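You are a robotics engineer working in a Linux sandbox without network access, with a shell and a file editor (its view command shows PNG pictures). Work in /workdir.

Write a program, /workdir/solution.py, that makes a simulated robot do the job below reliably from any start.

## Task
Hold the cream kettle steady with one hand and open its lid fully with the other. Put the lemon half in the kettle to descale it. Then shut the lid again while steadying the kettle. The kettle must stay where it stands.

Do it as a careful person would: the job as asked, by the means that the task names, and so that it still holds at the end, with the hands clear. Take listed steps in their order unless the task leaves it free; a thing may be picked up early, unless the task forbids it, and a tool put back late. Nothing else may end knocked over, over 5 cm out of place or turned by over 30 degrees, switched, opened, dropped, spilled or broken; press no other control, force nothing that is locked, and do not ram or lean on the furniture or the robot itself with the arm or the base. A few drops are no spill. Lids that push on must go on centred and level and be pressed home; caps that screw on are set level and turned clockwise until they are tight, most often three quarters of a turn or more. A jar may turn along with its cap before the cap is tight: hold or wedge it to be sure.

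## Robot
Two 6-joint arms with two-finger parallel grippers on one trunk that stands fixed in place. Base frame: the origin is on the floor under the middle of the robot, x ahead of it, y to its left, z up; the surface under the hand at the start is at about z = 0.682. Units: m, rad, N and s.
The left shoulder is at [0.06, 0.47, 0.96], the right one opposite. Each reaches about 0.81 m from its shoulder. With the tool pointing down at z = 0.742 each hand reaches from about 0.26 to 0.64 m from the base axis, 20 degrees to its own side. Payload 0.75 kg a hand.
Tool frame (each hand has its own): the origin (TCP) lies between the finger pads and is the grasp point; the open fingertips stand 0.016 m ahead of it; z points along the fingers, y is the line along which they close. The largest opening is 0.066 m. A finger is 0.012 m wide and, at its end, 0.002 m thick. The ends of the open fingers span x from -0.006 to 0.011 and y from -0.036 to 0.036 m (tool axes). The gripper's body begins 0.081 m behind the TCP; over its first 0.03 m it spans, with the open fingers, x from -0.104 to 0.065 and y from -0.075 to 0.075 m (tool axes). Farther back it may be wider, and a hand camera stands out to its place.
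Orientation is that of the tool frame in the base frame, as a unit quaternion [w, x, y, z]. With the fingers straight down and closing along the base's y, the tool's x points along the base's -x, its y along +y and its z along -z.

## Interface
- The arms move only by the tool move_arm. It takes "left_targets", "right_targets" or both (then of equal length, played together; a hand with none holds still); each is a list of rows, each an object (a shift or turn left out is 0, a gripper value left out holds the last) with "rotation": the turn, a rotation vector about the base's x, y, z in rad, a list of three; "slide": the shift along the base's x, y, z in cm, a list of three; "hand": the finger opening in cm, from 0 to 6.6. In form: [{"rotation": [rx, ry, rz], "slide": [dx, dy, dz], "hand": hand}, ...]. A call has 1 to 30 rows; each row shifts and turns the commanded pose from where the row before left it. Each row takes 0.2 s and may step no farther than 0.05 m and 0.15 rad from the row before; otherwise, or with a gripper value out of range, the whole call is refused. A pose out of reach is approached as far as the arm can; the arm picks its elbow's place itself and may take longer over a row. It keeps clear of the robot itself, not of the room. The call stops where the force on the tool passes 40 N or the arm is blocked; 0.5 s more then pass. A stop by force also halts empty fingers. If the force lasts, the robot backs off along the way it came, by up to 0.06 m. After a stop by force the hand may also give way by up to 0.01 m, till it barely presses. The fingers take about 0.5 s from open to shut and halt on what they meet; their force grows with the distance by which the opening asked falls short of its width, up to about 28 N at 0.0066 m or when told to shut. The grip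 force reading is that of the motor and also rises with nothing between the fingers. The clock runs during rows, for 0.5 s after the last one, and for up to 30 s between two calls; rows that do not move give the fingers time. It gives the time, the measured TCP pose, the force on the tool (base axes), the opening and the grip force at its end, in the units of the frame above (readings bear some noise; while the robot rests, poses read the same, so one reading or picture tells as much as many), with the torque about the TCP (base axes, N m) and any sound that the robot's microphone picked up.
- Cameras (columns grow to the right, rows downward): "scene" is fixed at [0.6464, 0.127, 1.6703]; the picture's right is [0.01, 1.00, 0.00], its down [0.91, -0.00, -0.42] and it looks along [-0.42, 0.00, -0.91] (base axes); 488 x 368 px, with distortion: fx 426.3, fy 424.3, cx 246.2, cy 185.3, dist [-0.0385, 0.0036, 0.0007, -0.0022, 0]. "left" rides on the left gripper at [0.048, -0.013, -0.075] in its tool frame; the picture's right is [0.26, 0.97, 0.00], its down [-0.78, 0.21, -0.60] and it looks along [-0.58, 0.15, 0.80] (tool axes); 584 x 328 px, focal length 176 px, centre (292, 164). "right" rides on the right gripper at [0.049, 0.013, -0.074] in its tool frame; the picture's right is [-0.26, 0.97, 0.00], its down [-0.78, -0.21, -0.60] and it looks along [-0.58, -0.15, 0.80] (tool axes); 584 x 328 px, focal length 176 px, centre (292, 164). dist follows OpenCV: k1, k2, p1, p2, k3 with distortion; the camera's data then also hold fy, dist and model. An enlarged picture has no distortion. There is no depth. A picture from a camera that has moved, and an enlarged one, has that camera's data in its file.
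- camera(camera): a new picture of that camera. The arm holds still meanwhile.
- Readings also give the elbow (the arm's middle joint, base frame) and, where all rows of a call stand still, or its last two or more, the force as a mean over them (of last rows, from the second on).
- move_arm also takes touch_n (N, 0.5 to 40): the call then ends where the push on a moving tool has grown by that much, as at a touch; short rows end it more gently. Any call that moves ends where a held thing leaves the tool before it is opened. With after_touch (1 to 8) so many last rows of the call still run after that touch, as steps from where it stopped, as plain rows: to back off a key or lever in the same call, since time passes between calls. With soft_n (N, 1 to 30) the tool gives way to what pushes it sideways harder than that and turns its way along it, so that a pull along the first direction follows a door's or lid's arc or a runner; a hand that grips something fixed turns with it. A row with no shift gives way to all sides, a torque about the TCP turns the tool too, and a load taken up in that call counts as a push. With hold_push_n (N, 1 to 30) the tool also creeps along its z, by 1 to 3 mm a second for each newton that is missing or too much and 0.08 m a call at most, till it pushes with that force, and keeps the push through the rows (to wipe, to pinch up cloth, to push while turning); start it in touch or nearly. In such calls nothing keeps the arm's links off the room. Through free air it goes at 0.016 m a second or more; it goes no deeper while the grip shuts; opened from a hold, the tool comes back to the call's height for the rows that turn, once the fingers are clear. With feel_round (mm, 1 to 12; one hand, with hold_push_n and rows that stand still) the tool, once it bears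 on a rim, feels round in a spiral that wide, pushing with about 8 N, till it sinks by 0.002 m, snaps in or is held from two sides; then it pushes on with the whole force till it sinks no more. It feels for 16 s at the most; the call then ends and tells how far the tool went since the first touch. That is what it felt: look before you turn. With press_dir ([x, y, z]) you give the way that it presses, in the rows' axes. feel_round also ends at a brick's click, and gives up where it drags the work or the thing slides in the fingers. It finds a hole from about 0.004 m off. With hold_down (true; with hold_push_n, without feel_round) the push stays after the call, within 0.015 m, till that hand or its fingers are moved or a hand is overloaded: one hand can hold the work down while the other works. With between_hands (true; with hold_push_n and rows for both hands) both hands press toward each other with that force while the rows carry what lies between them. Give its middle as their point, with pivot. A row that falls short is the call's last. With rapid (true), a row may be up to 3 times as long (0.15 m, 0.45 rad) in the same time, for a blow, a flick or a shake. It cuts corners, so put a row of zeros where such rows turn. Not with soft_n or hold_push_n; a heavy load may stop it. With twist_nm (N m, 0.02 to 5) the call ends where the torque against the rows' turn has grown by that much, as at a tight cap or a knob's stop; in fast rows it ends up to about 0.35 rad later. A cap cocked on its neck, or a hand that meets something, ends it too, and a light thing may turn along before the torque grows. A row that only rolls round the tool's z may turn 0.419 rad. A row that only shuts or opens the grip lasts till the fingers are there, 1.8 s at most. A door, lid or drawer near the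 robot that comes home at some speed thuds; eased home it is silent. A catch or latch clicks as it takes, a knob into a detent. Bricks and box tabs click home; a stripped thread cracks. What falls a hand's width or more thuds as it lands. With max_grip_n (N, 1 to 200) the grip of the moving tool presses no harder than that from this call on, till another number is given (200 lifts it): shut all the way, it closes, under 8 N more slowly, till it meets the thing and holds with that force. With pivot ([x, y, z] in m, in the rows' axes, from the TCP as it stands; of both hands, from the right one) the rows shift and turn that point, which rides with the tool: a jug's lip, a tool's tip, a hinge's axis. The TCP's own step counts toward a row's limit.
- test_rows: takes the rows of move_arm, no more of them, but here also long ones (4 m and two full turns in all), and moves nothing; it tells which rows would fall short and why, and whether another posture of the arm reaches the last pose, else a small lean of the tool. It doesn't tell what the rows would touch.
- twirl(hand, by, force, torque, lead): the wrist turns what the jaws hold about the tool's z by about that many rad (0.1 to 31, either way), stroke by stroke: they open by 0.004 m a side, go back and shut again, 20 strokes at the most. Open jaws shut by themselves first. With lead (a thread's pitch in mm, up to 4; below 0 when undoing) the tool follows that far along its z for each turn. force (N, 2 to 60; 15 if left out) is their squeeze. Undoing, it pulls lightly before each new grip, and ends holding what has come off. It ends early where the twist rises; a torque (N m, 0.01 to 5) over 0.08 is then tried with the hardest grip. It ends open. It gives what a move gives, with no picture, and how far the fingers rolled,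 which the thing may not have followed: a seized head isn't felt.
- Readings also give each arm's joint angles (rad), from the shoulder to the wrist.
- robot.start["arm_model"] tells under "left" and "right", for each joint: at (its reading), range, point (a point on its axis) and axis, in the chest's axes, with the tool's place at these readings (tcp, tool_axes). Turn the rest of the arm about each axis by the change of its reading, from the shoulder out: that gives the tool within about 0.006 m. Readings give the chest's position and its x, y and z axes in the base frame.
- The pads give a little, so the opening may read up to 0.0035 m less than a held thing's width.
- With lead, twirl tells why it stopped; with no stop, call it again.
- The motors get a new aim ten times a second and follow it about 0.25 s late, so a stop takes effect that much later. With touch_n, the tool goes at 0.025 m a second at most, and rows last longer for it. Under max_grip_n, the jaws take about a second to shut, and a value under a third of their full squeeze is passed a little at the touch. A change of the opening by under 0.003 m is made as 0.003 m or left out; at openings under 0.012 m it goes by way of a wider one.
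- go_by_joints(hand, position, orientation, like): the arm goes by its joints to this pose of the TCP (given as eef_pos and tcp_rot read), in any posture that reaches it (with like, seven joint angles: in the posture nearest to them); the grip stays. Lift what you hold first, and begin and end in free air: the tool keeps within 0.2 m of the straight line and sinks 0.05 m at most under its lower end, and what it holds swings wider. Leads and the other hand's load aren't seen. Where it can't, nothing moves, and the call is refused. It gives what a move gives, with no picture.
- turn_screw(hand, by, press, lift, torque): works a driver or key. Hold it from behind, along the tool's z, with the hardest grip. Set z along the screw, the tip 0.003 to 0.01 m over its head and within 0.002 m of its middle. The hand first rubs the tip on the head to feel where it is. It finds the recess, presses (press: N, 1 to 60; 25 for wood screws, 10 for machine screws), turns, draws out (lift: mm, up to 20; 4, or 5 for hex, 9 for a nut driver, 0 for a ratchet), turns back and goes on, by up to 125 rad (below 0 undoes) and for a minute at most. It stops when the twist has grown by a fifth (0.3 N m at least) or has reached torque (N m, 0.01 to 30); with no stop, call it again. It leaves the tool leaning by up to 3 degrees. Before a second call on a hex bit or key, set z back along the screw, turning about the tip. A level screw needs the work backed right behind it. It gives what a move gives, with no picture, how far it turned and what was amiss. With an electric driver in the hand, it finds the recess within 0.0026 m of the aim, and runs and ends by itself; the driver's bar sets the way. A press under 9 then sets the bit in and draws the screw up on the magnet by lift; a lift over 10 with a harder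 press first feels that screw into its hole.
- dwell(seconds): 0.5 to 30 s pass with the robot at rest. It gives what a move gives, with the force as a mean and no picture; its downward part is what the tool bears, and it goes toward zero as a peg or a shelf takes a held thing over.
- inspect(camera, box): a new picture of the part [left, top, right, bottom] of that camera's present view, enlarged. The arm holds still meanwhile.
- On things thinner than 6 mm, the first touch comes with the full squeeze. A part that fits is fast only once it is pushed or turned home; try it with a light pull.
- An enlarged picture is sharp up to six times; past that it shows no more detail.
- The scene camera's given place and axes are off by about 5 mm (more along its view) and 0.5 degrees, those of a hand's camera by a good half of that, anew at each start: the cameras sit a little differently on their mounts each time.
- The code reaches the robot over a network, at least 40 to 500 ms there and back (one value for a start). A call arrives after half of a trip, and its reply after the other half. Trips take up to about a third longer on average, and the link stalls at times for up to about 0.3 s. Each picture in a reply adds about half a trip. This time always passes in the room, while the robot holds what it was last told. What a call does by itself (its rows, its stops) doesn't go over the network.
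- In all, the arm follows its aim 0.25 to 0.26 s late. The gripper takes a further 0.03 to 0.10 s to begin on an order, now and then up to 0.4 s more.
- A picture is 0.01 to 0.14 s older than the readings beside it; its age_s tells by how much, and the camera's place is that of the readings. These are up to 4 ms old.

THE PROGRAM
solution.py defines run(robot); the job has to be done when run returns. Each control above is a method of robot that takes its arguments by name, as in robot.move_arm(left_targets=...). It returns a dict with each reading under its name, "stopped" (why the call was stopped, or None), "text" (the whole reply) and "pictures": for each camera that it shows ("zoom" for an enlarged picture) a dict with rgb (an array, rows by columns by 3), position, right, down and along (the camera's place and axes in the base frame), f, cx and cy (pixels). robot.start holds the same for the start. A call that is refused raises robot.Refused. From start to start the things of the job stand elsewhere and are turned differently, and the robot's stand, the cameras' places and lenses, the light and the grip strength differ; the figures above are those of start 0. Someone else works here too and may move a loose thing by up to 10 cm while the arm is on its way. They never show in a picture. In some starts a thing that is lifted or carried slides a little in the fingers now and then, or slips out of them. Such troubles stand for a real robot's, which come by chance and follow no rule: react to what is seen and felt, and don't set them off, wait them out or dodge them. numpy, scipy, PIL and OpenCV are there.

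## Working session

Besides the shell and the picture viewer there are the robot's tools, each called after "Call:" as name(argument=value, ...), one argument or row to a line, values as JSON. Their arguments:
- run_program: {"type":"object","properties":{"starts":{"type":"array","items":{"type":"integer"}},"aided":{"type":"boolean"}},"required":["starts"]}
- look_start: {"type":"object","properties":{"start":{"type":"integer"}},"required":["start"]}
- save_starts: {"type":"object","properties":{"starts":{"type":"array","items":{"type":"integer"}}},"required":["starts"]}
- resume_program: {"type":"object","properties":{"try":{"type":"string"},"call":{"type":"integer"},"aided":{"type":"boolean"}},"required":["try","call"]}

Start 0 reads:
time: 0.0
left_eef_pos: [0.3137, 0.277, 1.1196]
left_tcp_rot: [-0.003, 0.001, 1.0, 0.003]
left_ft_force: [0.4, -0.2, -0.4]
left_wrist_torque: [0.0, -0.06, 0.04]
left_finger_gap: 0.066
left_grasp_force: 0.0
left_joint angles: [0.651, -0.11, 0.0, 1.497, 0.0, 1.765, 0.648]
left_elbow: [0.0811, 0.4541, 1.265]
right_eef_pos: [0.2874, -0.0398, 1.0627]
right_tcp_rot: [-0.003, -0.001, 1.0, -0.006]
right_ft_force: [-0.6, -1.5, 0.0]
right_wrist_torque: [0.05, 0.0, 0.0]
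right_finger_gap: 0.066
right_grasp_force: 0.0
right_joint angles: [1.084, 0.506, 0.0, 0.834, 0.0, 1.815, 1.082]
right_elbow: [0.152, -0.296, 1.194]
chest position: [-0.0001, 0.0001, 0.9599]
chest axes: [[1.0, 0.0, 0.0], [0.0, 1.0, 0.0], [0.0, 0.0, 1.0]]
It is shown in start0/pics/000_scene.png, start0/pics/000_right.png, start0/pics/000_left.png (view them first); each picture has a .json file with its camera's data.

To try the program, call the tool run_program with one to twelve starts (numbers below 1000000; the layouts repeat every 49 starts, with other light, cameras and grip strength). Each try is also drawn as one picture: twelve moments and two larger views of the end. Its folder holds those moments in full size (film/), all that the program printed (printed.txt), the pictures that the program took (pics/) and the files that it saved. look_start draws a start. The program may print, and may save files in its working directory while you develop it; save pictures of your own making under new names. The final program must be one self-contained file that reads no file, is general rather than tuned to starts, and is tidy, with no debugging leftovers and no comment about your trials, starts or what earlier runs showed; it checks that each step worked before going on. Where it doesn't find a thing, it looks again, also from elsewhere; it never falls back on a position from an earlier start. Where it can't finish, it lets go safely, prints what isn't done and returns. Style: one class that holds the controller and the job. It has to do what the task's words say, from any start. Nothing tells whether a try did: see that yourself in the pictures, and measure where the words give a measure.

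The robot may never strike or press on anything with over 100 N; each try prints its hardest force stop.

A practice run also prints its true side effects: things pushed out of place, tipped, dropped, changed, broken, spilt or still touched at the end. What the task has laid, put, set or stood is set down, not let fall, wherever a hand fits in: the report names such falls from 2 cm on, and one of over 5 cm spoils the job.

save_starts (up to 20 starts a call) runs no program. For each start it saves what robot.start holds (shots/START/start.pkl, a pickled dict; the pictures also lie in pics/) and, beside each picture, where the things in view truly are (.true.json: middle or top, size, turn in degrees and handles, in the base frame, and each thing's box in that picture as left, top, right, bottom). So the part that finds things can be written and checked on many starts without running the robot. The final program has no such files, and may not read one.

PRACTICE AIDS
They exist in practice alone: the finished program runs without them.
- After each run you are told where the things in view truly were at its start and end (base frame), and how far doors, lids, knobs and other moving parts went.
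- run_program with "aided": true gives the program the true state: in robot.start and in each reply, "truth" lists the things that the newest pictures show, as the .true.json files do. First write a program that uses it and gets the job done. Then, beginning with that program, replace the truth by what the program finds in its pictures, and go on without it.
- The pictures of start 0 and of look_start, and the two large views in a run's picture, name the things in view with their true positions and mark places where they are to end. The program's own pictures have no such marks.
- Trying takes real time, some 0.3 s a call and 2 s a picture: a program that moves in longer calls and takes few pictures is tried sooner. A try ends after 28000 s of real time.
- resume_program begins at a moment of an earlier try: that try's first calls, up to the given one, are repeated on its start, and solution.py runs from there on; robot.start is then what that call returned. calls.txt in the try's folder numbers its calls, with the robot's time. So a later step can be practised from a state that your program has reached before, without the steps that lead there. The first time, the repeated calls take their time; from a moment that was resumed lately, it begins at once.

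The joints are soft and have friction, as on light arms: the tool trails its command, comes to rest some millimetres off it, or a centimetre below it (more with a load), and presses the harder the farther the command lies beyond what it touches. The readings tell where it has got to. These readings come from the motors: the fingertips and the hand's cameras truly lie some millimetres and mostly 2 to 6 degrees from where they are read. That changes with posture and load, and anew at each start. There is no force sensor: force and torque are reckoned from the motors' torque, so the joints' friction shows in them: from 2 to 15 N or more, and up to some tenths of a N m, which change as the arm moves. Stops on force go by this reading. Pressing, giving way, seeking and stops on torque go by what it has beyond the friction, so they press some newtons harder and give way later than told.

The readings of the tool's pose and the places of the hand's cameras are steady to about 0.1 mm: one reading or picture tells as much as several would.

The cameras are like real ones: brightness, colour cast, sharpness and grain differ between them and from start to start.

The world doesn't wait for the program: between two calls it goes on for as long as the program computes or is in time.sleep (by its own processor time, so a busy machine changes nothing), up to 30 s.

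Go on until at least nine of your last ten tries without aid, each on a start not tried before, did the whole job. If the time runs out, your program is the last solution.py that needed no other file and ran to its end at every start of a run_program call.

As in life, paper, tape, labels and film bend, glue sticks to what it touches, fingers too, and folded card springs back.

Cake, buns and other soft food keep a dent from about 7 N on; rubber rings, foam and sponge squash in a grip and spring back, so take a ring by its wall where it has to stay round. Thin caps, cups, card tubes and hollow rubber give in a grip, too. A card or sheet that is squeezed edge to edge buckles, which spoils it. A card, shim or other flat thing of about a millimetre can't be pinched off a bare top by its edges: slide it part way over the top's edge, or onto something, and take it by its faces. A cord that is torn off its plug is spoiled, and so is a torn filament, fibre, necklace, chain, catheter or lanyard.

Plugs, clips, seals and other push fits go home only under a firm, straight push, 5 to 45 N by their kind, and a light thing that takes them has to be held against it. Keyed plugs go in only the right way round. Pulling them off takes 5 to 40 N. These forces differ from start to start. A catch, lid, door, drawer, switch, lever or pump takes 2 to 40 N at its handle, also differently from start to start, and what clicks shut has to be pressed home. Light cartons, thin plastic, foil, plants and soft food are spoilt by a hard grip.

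```bash
cd /workdir; ls -laR . | head -50; cat start0/pics/*.json; nproc; free -g; python3 -c "import sys, cv2, scipy, numpy; print(sys.version, cv2.__version__, scipy.__version__, numpy.__version__)"
```

```text
.:
total 16
drwxr-xr-x  4 agent agent 4096 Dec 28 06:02 .
drwxr-xr-x 22 root  root  4096 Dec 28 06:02 ..
drwxr-xr-x  2 agent agent 4096 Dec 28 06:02 pics
drwxr-xr-x  3 agent agent 4096 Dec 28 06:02 start0

./pics:
total 8
drwxr-xr-x 2 agent agent 4096 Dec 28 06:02 .
drwxr-xr-x 4 agent agent 4096 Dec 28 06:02 ..

./start0:
total 12
drwxr-xr-x 3 agent agent 4096 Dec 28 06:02 .
drwxr-xr-x 4 agent agent 4096 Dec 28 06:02 ..
drwxr-xr-x 2 agent agent 4096 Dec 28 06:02 pics

./start0/pics:
total 828
drwxr-xr-x 2 agent agent   4096 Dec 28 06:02 .
drwxr-xr-x 3 agent agent   4096 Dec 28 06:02 ..
-rw-r--r-- 1 agent agent    194 Jan  1  1970 000_left.json
-rw-r--r-- 1 agent agent 300531 Jan  1  1970 000_left.png
-rw-r--r-- 1 agent agent    200 Jan  1  1970 000_right.json
-rw-r--r-- 1 agent agent 286813 Jan  1  1970 000_right.png
-rw-r--r-- 1 agent agent    267 Jan  1  1970 000_scene.json
-rw-r--r-- 1 agent agent 232316 Jan  1  1970 000_scene.png
{"position": [0.267, 0.2638, 1.1939], "right": [-0.2563, 0.9666, 0.008], "down": [0.7802, 0.202, 0.5919], "along": [0.5705, 0.1579, -0.806], "f": 175.9, "cx": 292.0, "cy": 164.0, "age_s": 0.119}{"position": [0.239, -0.0259, 1.1371], "right": [0.2535, 0.9673, -0.0144], "down": [0.7802, -0.1956, 0.5941], "along": [0.5718, -0.1618, -0.8043], "f": 175.9, "cx": 292.0, "cy": 164.0, "age_s": 0.131}{"position": [0.6464, 0.127, 1.6703], "right": [0.005, 1.0, 0.0], "down": [0.908, -0.0046, -0.419], "along": [-0.419, 0.0021, -0.908], "f": 426.3, "cx": 246.2, "cy": 185.3, "fy": 424.3, "dist": [-0.0385, 0.0036, 0.0007, -0.0022, 0], "model": "radial",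 "age_s": 0.132}2
               total        used        free      shared  buff/cache   available
Mem:               3           0           3           0           0           3
Swap:              0           0           0
3.13.15 (main, Aug  5 2026, 12:25:43) [GCC 15.3.0] 4.12.0 1.16.1 2.3.5
```

View /workdir/start0/pics/000_scene.png

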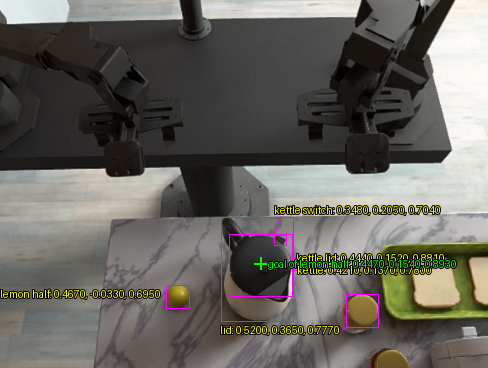

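View /workdir/start0/pics/000_right.png

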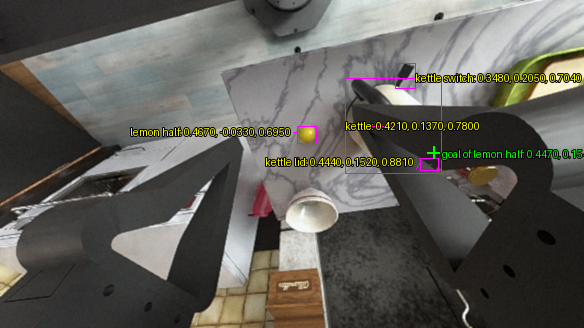

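View /workdir/start0/pics/000_left.png

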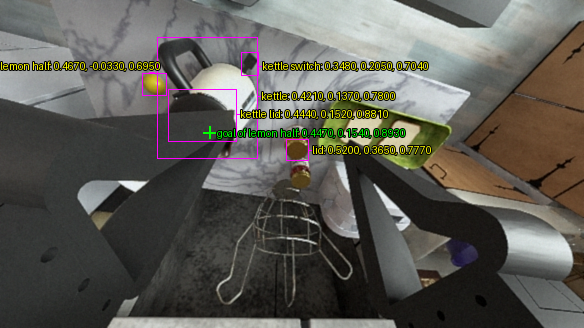

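Call:
save_starts(
  starts=[0,1,2,3,4,5,6,7,8,9,10,11,12,13,14,15,16,17,18,19],
)

```text
shots/0: start.pkl, pics/000_scene.true.json, pics/000_right.true.json, pics/000_left.true.json
shots/1: start.pkl, pics/000_scene.true.json, pics/000_right.true.json, pics/000_left.true.json
shots/2: start.pkl, pics/000_scene.true.json, pics/000_right.true.json, pics/000_left.true.json
shots/3: start.pkl, pics/000_scene.true.json, pics/000_right.true.json, pics/000_left.true.json
shots/4: start.pkl, pics/000_scene.true.json, pics/000_right.true.json, pics/000_left.true.json
shots/5: start.pkl, pics/000_scene.true.json, pics/000_right.true.json, pics/000_left.true.json
shots/6: start.pkl, pics/000_scene.true.json, pics/000_right.true.json, pics/000_left.true.json
shots/7: start.pkl, pics/000_scene.true.json, pics/000_right.true.json, pics/000_left.true.json
shots/8: start.pkl, pics/000_scene.true.json, pics/000_right.true.json, pics/000_left.true.json
shots/9: start.pkl, pics/000_scene.true.json, pics/000_right.true.json, pics/000_left.true.json
shots/10: start.pkl, pics/000_scene.true.json, pics/000_right.true.json, pics/000_left.true.json
shots/11: start.pkl, pics/000_scene.true.json, pics/000_right.true.json, pics/000_left.true.json
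shots/12: start.pkl, pics/000_scene.true.json, pics/000_right.true.json, pics/000_left.true.json
shots/13: start.pkl, pics/000_scene.true.json, pics/000_right.true.json, pics/000_left.true.json
shots/14: start.pkl, pics/000_scene.true.json, pics/000_right.true.json, pics/000_left.true.json
shots/15: start.pkl, pics/000_scene.true.json, pics/000_right.true.json, pics/000_left.true.json
shots/16: start.pkl, pics/000_scene.true.json, pics/000_right.true.json, pics/000_left.true.json
shots/17: start.pkl, pics/000_scene.true.json, pics/000_right.true.json, pics/000_left.true.json
shots/18: start.pkl, pics/000_scene.true.json, pics/000_right.true.json, pics/000_left.true.json
shots/19: start.pkl, pics/000_scene.true.json, pics/000_right.true.json, pics/000_left.true.json
```

```bash
cd /workdir; ls -R shots/0; cat shots/0/pics/*.true.json; echo; python3 -c "
import pickle, numpy as np
s=pickle.load(open('shots/0/start.pkl','rb'))
for k,v in s.items():
    if k=='pictures':
        for c,p in v.items():
            print(c,{kk:(vv.shape if hasattr(vv,'shape') and kk=='rgb' else vv) for kk,vv in p.items()})
    else: print(k,':',v)
"
```

```text
shots/0:
pics
start.pkl

shots/0/pics:
000_left.json
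000_left.png
000_left.true.json
000_right.json
000_right.png
000_right.true.json
000_scene.json
000_scene.png
000_scene.true.json
{"time_s": 0.0, "things": [{"name": "kettle", "centre": [0.421, 0.137, 0.78], "size": [0.219, 0.156, 0.196], "yaw": -147.0, "tilt": 0, "foot_top_z": [0.682, 0.878], "handles": [[0.342, 0.086, 0.795]], "box": [157, 37, 257, 158]}, {"name": "kettle lid", "centre": [0.444, 0.152, 0.881], "handles": [[0.458, 0.161, 0.904]], "moves": "turns", "axis": [0.54, -0.84, 0.0], "pivot": [0.395, 0.121, 0.881], "now": -0.0, "shut_open": [0.0, 82.0], "box": [168, 89, 236, 141]}, {"name": "lemon half", "centre": [0.467, -0.033, 0.695], "size": [0.053, 0.053, 0.026], "yaw": 85.0, "tilt": 0, "foot_top_z": [0.682, 0.708], "box": [142, 73, 166, 95]}, {"name": "lid", "centre": [0.52, 0.365, 0.777], "size": [0.063, 0.062, 0.012], "yaw": -81.0, "tilt": 0, "foot_top_z": [0.771, 0.783], "box": [286, 139, 308, 160]}, {"name": "kettle switch", "centre": [0.348, 0.205, 0.704], "handles": [[0.343, 0.207, 0.708]], "moves": "turns", "axis": [-0.46, -0.89, 0.0], "pivot": [0.383, 0.187, 0.704], "now": -0.0, "shut_open": [0.0, 14.0], "box": [241, 52, 258, 75]}]}{"time_s": 0.0, "things": [{"name": "kettle", "centre": [0.421, 0.137, 0.78], "size": [0.219, 0.156, 0.196], "yaw": -147.0, "tilt": 0, "foot_top_z": [0.682, 0.878], "handles": [[0.342, 0.086, 0.795]], "box": [345, 78, 441, 173]}, {"name": "kettle lid", "centre": [0.444, 0.152, 0.881], "handles": [[0.458, 0.161, 0.904]], "moves": "turns", "axis": [0.54, -0.84, 0.0], "pivot": [0.395, 0.121, 0.881], "now": -0.0, "shut_open": [0.0, 82.0], "box": [420, 158, 438, 170]}, {"name": "lemon half", "centre": [0.467, -0.033, 0.695], "size": [0.053, 0.053, 0.026], "yaw": 85.0, "tilt": 0, "foot_top_z": [0.682, 0.708], "box": [297, 126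, 316, 143]}, {"name": "lid", "centre": [0.52, 0.365, 0.777], "size": [0.063, 0.062, 0.012], "yaw": -81.0, "tilt": 0, "foot_top_z": [0.771, 0.783]}, {"name": "kettle switch", "centre": [0.348, 0.205, 0.704], "handles": [[0.343, 0.207, 0.708]], "moves": "turns", "axis": [-0.46, -0.89, 0.0], "pivot": [0.383, 0.187, 0.704], "now": -0.0, "shut_open": [0.0, 14.0], "box": [395, 63, 415, 88]}]}{"time_s": 0.0, "things": [{"name": "kettle", "centre": [0.421, 0.137, 0.78], "size": [0.219, 0.156, 0.196], "yaw": -147.0, "tilt": 0, "foot_top_z": [0.682, 0.878], "handles": [[0.342, 0.086, 0.795]], "box": [221, 217, 293, 321]}, {"name": "kettle lid", "centre": [0.444, 0.152, 0.881], "handles": [[0.458, 0.161, 0.904]], "moves": "turns", "axis": [0.54, -0.84, 0.0], "pivot": [0.395, 0.121, 0.881], "now": -0.0, "shut_open": [0.0, 82.0], "box": [229, 234, 292, 296]}, {"name": "lemon half", "centre": [0.467, -0.033, 0.695], "size": [0.053, 0.053, 0.026], "yaw": 85.0, "tilt": 0, "foot_top_z": [0.682, 0.708], "box": [166, 285, 189, 308]}, {"name": "lid", "centre": [0.52, 0.365, 0.777], "size": [0.063, 0.062, 0.012], "yaw": -81.0, "tilt": 0, "foot_top_z": [0.771, 0.783], "box": [346, 294, 378, 327]}, {"name": "kettle switch", "centre": [0.348, 0.205, 0.704], "handles": [[0.343, 0.207, 0.708]], "moves": "turns", "axis": [-0.46, -0.89, 0.0], "pivot": [0.383, 0.187, 0.704], "now": -0.0, "shut_open": [0.0, 14.0], "box": [274, 235, 286, 245]}]}
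stopped : None
text : time: 0.0
left_eef_pos: [0.3137, 0.277, 1.1196]
left_tcp_rot: [-0.003, 0.001, 1.0, 0.003]
left_ft_force: [0.4, -0.2, -0.4]
left_wrist_torque: [0.0, -0.06, 0.04]
left_finger_gap: 0.066
left_grasp_force: 0.0
left_joint angles: [0.651, -0.11, 0.0, 1.497, 0.0, 1.765, 0.648]
left_elbow: [0.0811, 0.4541, 1.265]
right_eef_pos: [0.2874, -0.0398, 1.0627]
right_tcp_rot: [-0.003, -0.001, 1.0, -0.006]
right_ft_force: [-0.6, -1.5, 0.0]
right_wrist_torque: [0.05, 0.0, 0.0]
right_finger_gap: 0.066
right_grasp_force: 0.0
right_joint angles: [1.084, 0.506, 0.0, 0.834, 0.0, 1.815, 1.082]
right_elbow: [0.152, -0.296, 1.194]
chest position: [-0.0001, 0.0001, 0.9599]
chest axes: [[1.0, 0.0, 0.0], [0.0, 1.0, 0.0], [0.0, 0.0, 1.0]]
time : 0.0
left_eef_pos : [0.3137, 0.277, 1.1196]
left_tcp_rot : [-0.003, 0.001, 1.0, 0.003]
left_ft_force : [0.4, -0.2, -0.4]
left_wrist_torque : [0.0, -0.06, 0.04]
left_finger_gap : 0.066
left_grasp_force : 0.0
left_joint angles : [0.651, -0.11, 0.0, 1.497, 0.0, 1.765, 0.648]
left_elbow : [0.0811, 0.4541, 1.265]
right_eef_pos : [0.2874, -0.0398, 1.0627]
right_tcp_rot : [-0.003, -0.001, 1.0, -0.006]
right_ft_force : [-0.6, -1.5, 0.0]
right_wrist_torque : [0.05, 0.0, 0.0]
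right_finger_gap : 0.066
right_grasp_force : 0.0
right_joint angles : [1.084, 0.506, 0.0, 0.834, 0.0, 1.815, 1.082]
right_elbow : [0.152, -0.296, 1.194]
chest position : [-0.0001, 0.0001, 0.9599]
chest axes : [[1.0, 0.0, 0.0], [0.0, 1.0, 0.0], [0.0, 0.0, 1.0]]
scene {'position': array([0.6464, 0.127 , 1.6703]), 'right': array([0.005, 1.   , 0.   ]), 'down': array([ 0.908 , -0.0046, -0.419 ]), 'along': array([-0.419 ,  0.0021, -0.908 ]), 'f': 426.3, 'cx': 246.2, 'cy': 185.3, 'fy': 424.3, 'dist': array([-0.0385,  0.0036,  0.0007, -0.0022,  0.    ]), 'model': 'radial', 'age_s': 0.132, 'rgb': (368, 488, 3)}
right {'position': array([ 0.239 , -0.0259,  1.1371]), 'right': array([ 0.2535,  0.9673, -0.0144]), 'down': array([ 0.7802, -0.1956,  0.5941]), 'along': array([ 0.5718, -0.1618, -0.8043]), 'f': 175.9, 'cx': 292.0, 'cy': 164.0, 'age_s': 0.131, 'rgb': (328, 584, 3)}
left {'position': array([0.267 , 0.2638, 1.1939]), 'right': array([-0.2563,  0.9666,  0.008 ]), 'down': array([0.7802, 0.202 , 0.5919]), 'along': array([ 0.5705,  0.1579, -0.806 ]), 'f': 175.9, 'cx': 292.0, 'cy': 164.0, 'age_s': 0.119, 'rgb': (328, 584, 3)}
arm_model : {'left': {'at': [0.65031, -0.1103, 0.0, 1.49802, -0.00035, 1.76488, 0.64839], 'range': [[-3.05433, 3.05433], [-1.81514, 1.22173], [0.0, 0.0], [0.03491, 3.10669], [-3.05433, 3.05433], [-1.8326, 2.19911], [-3.05433, 3.05433]], 'point': [[0.06, 0.47, -0.0481], [0.06, 0.47, 0.0], [0.06, 0.47, 0.0], [0.0808, 0.4541, 0.3047], [0.2373, 0.3351, 0.3411], [0.3156, 0.2755, 0.3594], [0.3147, 0.2763, 0.2546]], 'axis': [[0.0, 0.0, -1.0], [0.6055, 0.7959, 0.0], [0.0, 0.0, 0.0], [0.6055, 0.7959, 0.0], [-0.7826, 0.5954, -0.1821], [0.6054, 0.7959, 0.0003], [0.0086, -0.0069, 0.9999]], 'slides': [False, False, False, False, False, False, False], 'tcp': [0.314, 0.2769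, 0.1596], 'tool_axes': [[-1.0, 0.0012, 0.0078], [0.0012, 1.0, 0.0069], [-0.0078, 0.0069, -0.9999]]}, 'right': {'at': [1.08437, 0.50545, 0.0, 0.83462, 0.0007, 1.81567, 1.08263], 'range': [[-3.05433, 3.05433], [-1.81514, 1.22173], [0.0, 0.0], [0.03491, 3.10669], [-3.05433, 3.05433], [-1.8326, 2.19911], [-3.05433, 3.05433]], 'point': [[0.06, -0.47, -0.048], [0.06, -0.47, 0.0], [0.06, -0.47, 0.0], [0.1523, -0.2955, 0.2337], [0.2433, -0.1234, 0.2794], [0.2888, -0.0374, 0.3023], [0.288, -0.0386, 0.1976]], 'axis': [[0.0, 0.0, 1.0], [-0.884, 0.4674, 0.0], [0.0, 0.0, 0.0], [-0.884, 0.4674, 0.0], [0.4551, 0.8606, 0.2287], [-0.8841, 0.4673, 0.0006], [-0.0071, -0.0122, -0.9999]], 'slides': [False, False, False, False, False, False, False], 'tcp': [0.2874, -0.0398, 0.1026], 'tool_axes': [[-1.0, -0.001, 0.0064], [-0.0011, 0.9999, -0.0122], [-0.0063, -0.0122, -0.9999]]}}
```

Call:
save_starts(
  starts=[20,21,22,23,24,25,26,27,28,29,30,31,32,33,34,35,36,37,38,39],
)

```text
shots/20: start.pkl, pics/000_scene.true.json, pics/000_right.true.json, pics/000_left.true.json
shots/21: start.pkl, pics/000_scene.true.json, pics/000_right.true.json, pics/000_left.true.json
shots/22: start.pkl, pics/000_scene.true.json, pics/000_right.true.json, pics/000_left.true.json
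shots/23: start.pkl, pics/000_scene.true.json, pics/000_right.true.json, pics/000_left.true.json
shots/24: start.pkl, pics/000_scene.true.json, pics/000_right.true.json, pics/000_left.true.json
shots/25: start.pkl, pics/000_scene.true.json, pics/000_right.true.json, pics/000_left.true.json
shots/26: start.pkl, pics/000_scene.true.json, pics/000_right.true.json, pics/000_left.true.json
shots/27: start.pkl, pics/000_scene.true.json, pics/000_right.true.json, pics/000_left.true.json
shots/28: start.pkl, pics/000_scene.true.json, pics/000_right.true.json, pics/000_left.true.json
shots/29: start.pkl, pics/000_scene.true.json, pics/000_right.true.json, pics/000_left.true.json
shots/30: start.pkl, pics/000_scene.true.json, pics/000_right.true.json, pics/000_left.true.json
shots/31: start.pkl, pics/000_scene.true.json, pics/000_right.true.json, pics/000_left.true.json
shots/32: start.pkl, pics/000_scene.true.json, pics/000_right.true.json, pics/000_left.true.json
shots/33: start.pkl, pics/000_scene.true.json, pics/000_right.true.json, pics/000_left.true.json
shots/34: start.pkl, pics/000_scene.true.json, pics/000_right.true.json, pics/000_left.true.json
shots/35: start.pkl, pics/000_scene.true.json, pics/000_right.true.json, pics/000_left.true.json
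shots/36: start.pkl, pics/000_scene.true.json, pics/000_right.true.json, pics/000_left.true.json
shots/37: start.pkl, pics/000_scene.true.json, pics/000_right.true.json, pics/000_left.true.json
shots/38: start.pkl, pics/000_scene.true.json, pics/000_right.true.json, pics/000_left.true.json
shots/39: start.pkl, pics/000_scene.true.json, pics/000_right.true.json, pics/000_left.true.json
```

Call:
save_starts(
  starts=[40,41,42,43,44,45,46,47,48],
)

```text
shots/40: start.pkl, pics/000_scene.true.json, pics/000_right.true.json, pics/000_left.true.json
shots/41: start.pkl, pics/000_scene.true.json, pics/000_right.true.json, pics/000_left.true.json
shots/42: start.pkl, pics/000_scene.true.json, pics/000_right.true.json, pics/000_left.true.json
shots/43: start.pkl, pics/000_scene.true.json, pics/000_right.true.json, pics/000_left.true.json
shots/44: start.pkl, pics/000_scene.true.json, pics/000_right.true.json, pics/000_left.true.json
shots/45: start.pkl, pics/000_scene.true.json, pics/000_right.true.json, pics/000_left.true.json
shots/46: start.pkl, pics/000_scene.true.json, pics/000_right.true.json, pics/000_left.true.json
shots/47: start.pkl, pics/000_scene.true.json, pics/000_right.true.json, pics/000_left.true.json
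shots/48: start.pkl, pics/000_scene.true.json, pics/000_right.true.json, pics/000_left.true.json
```

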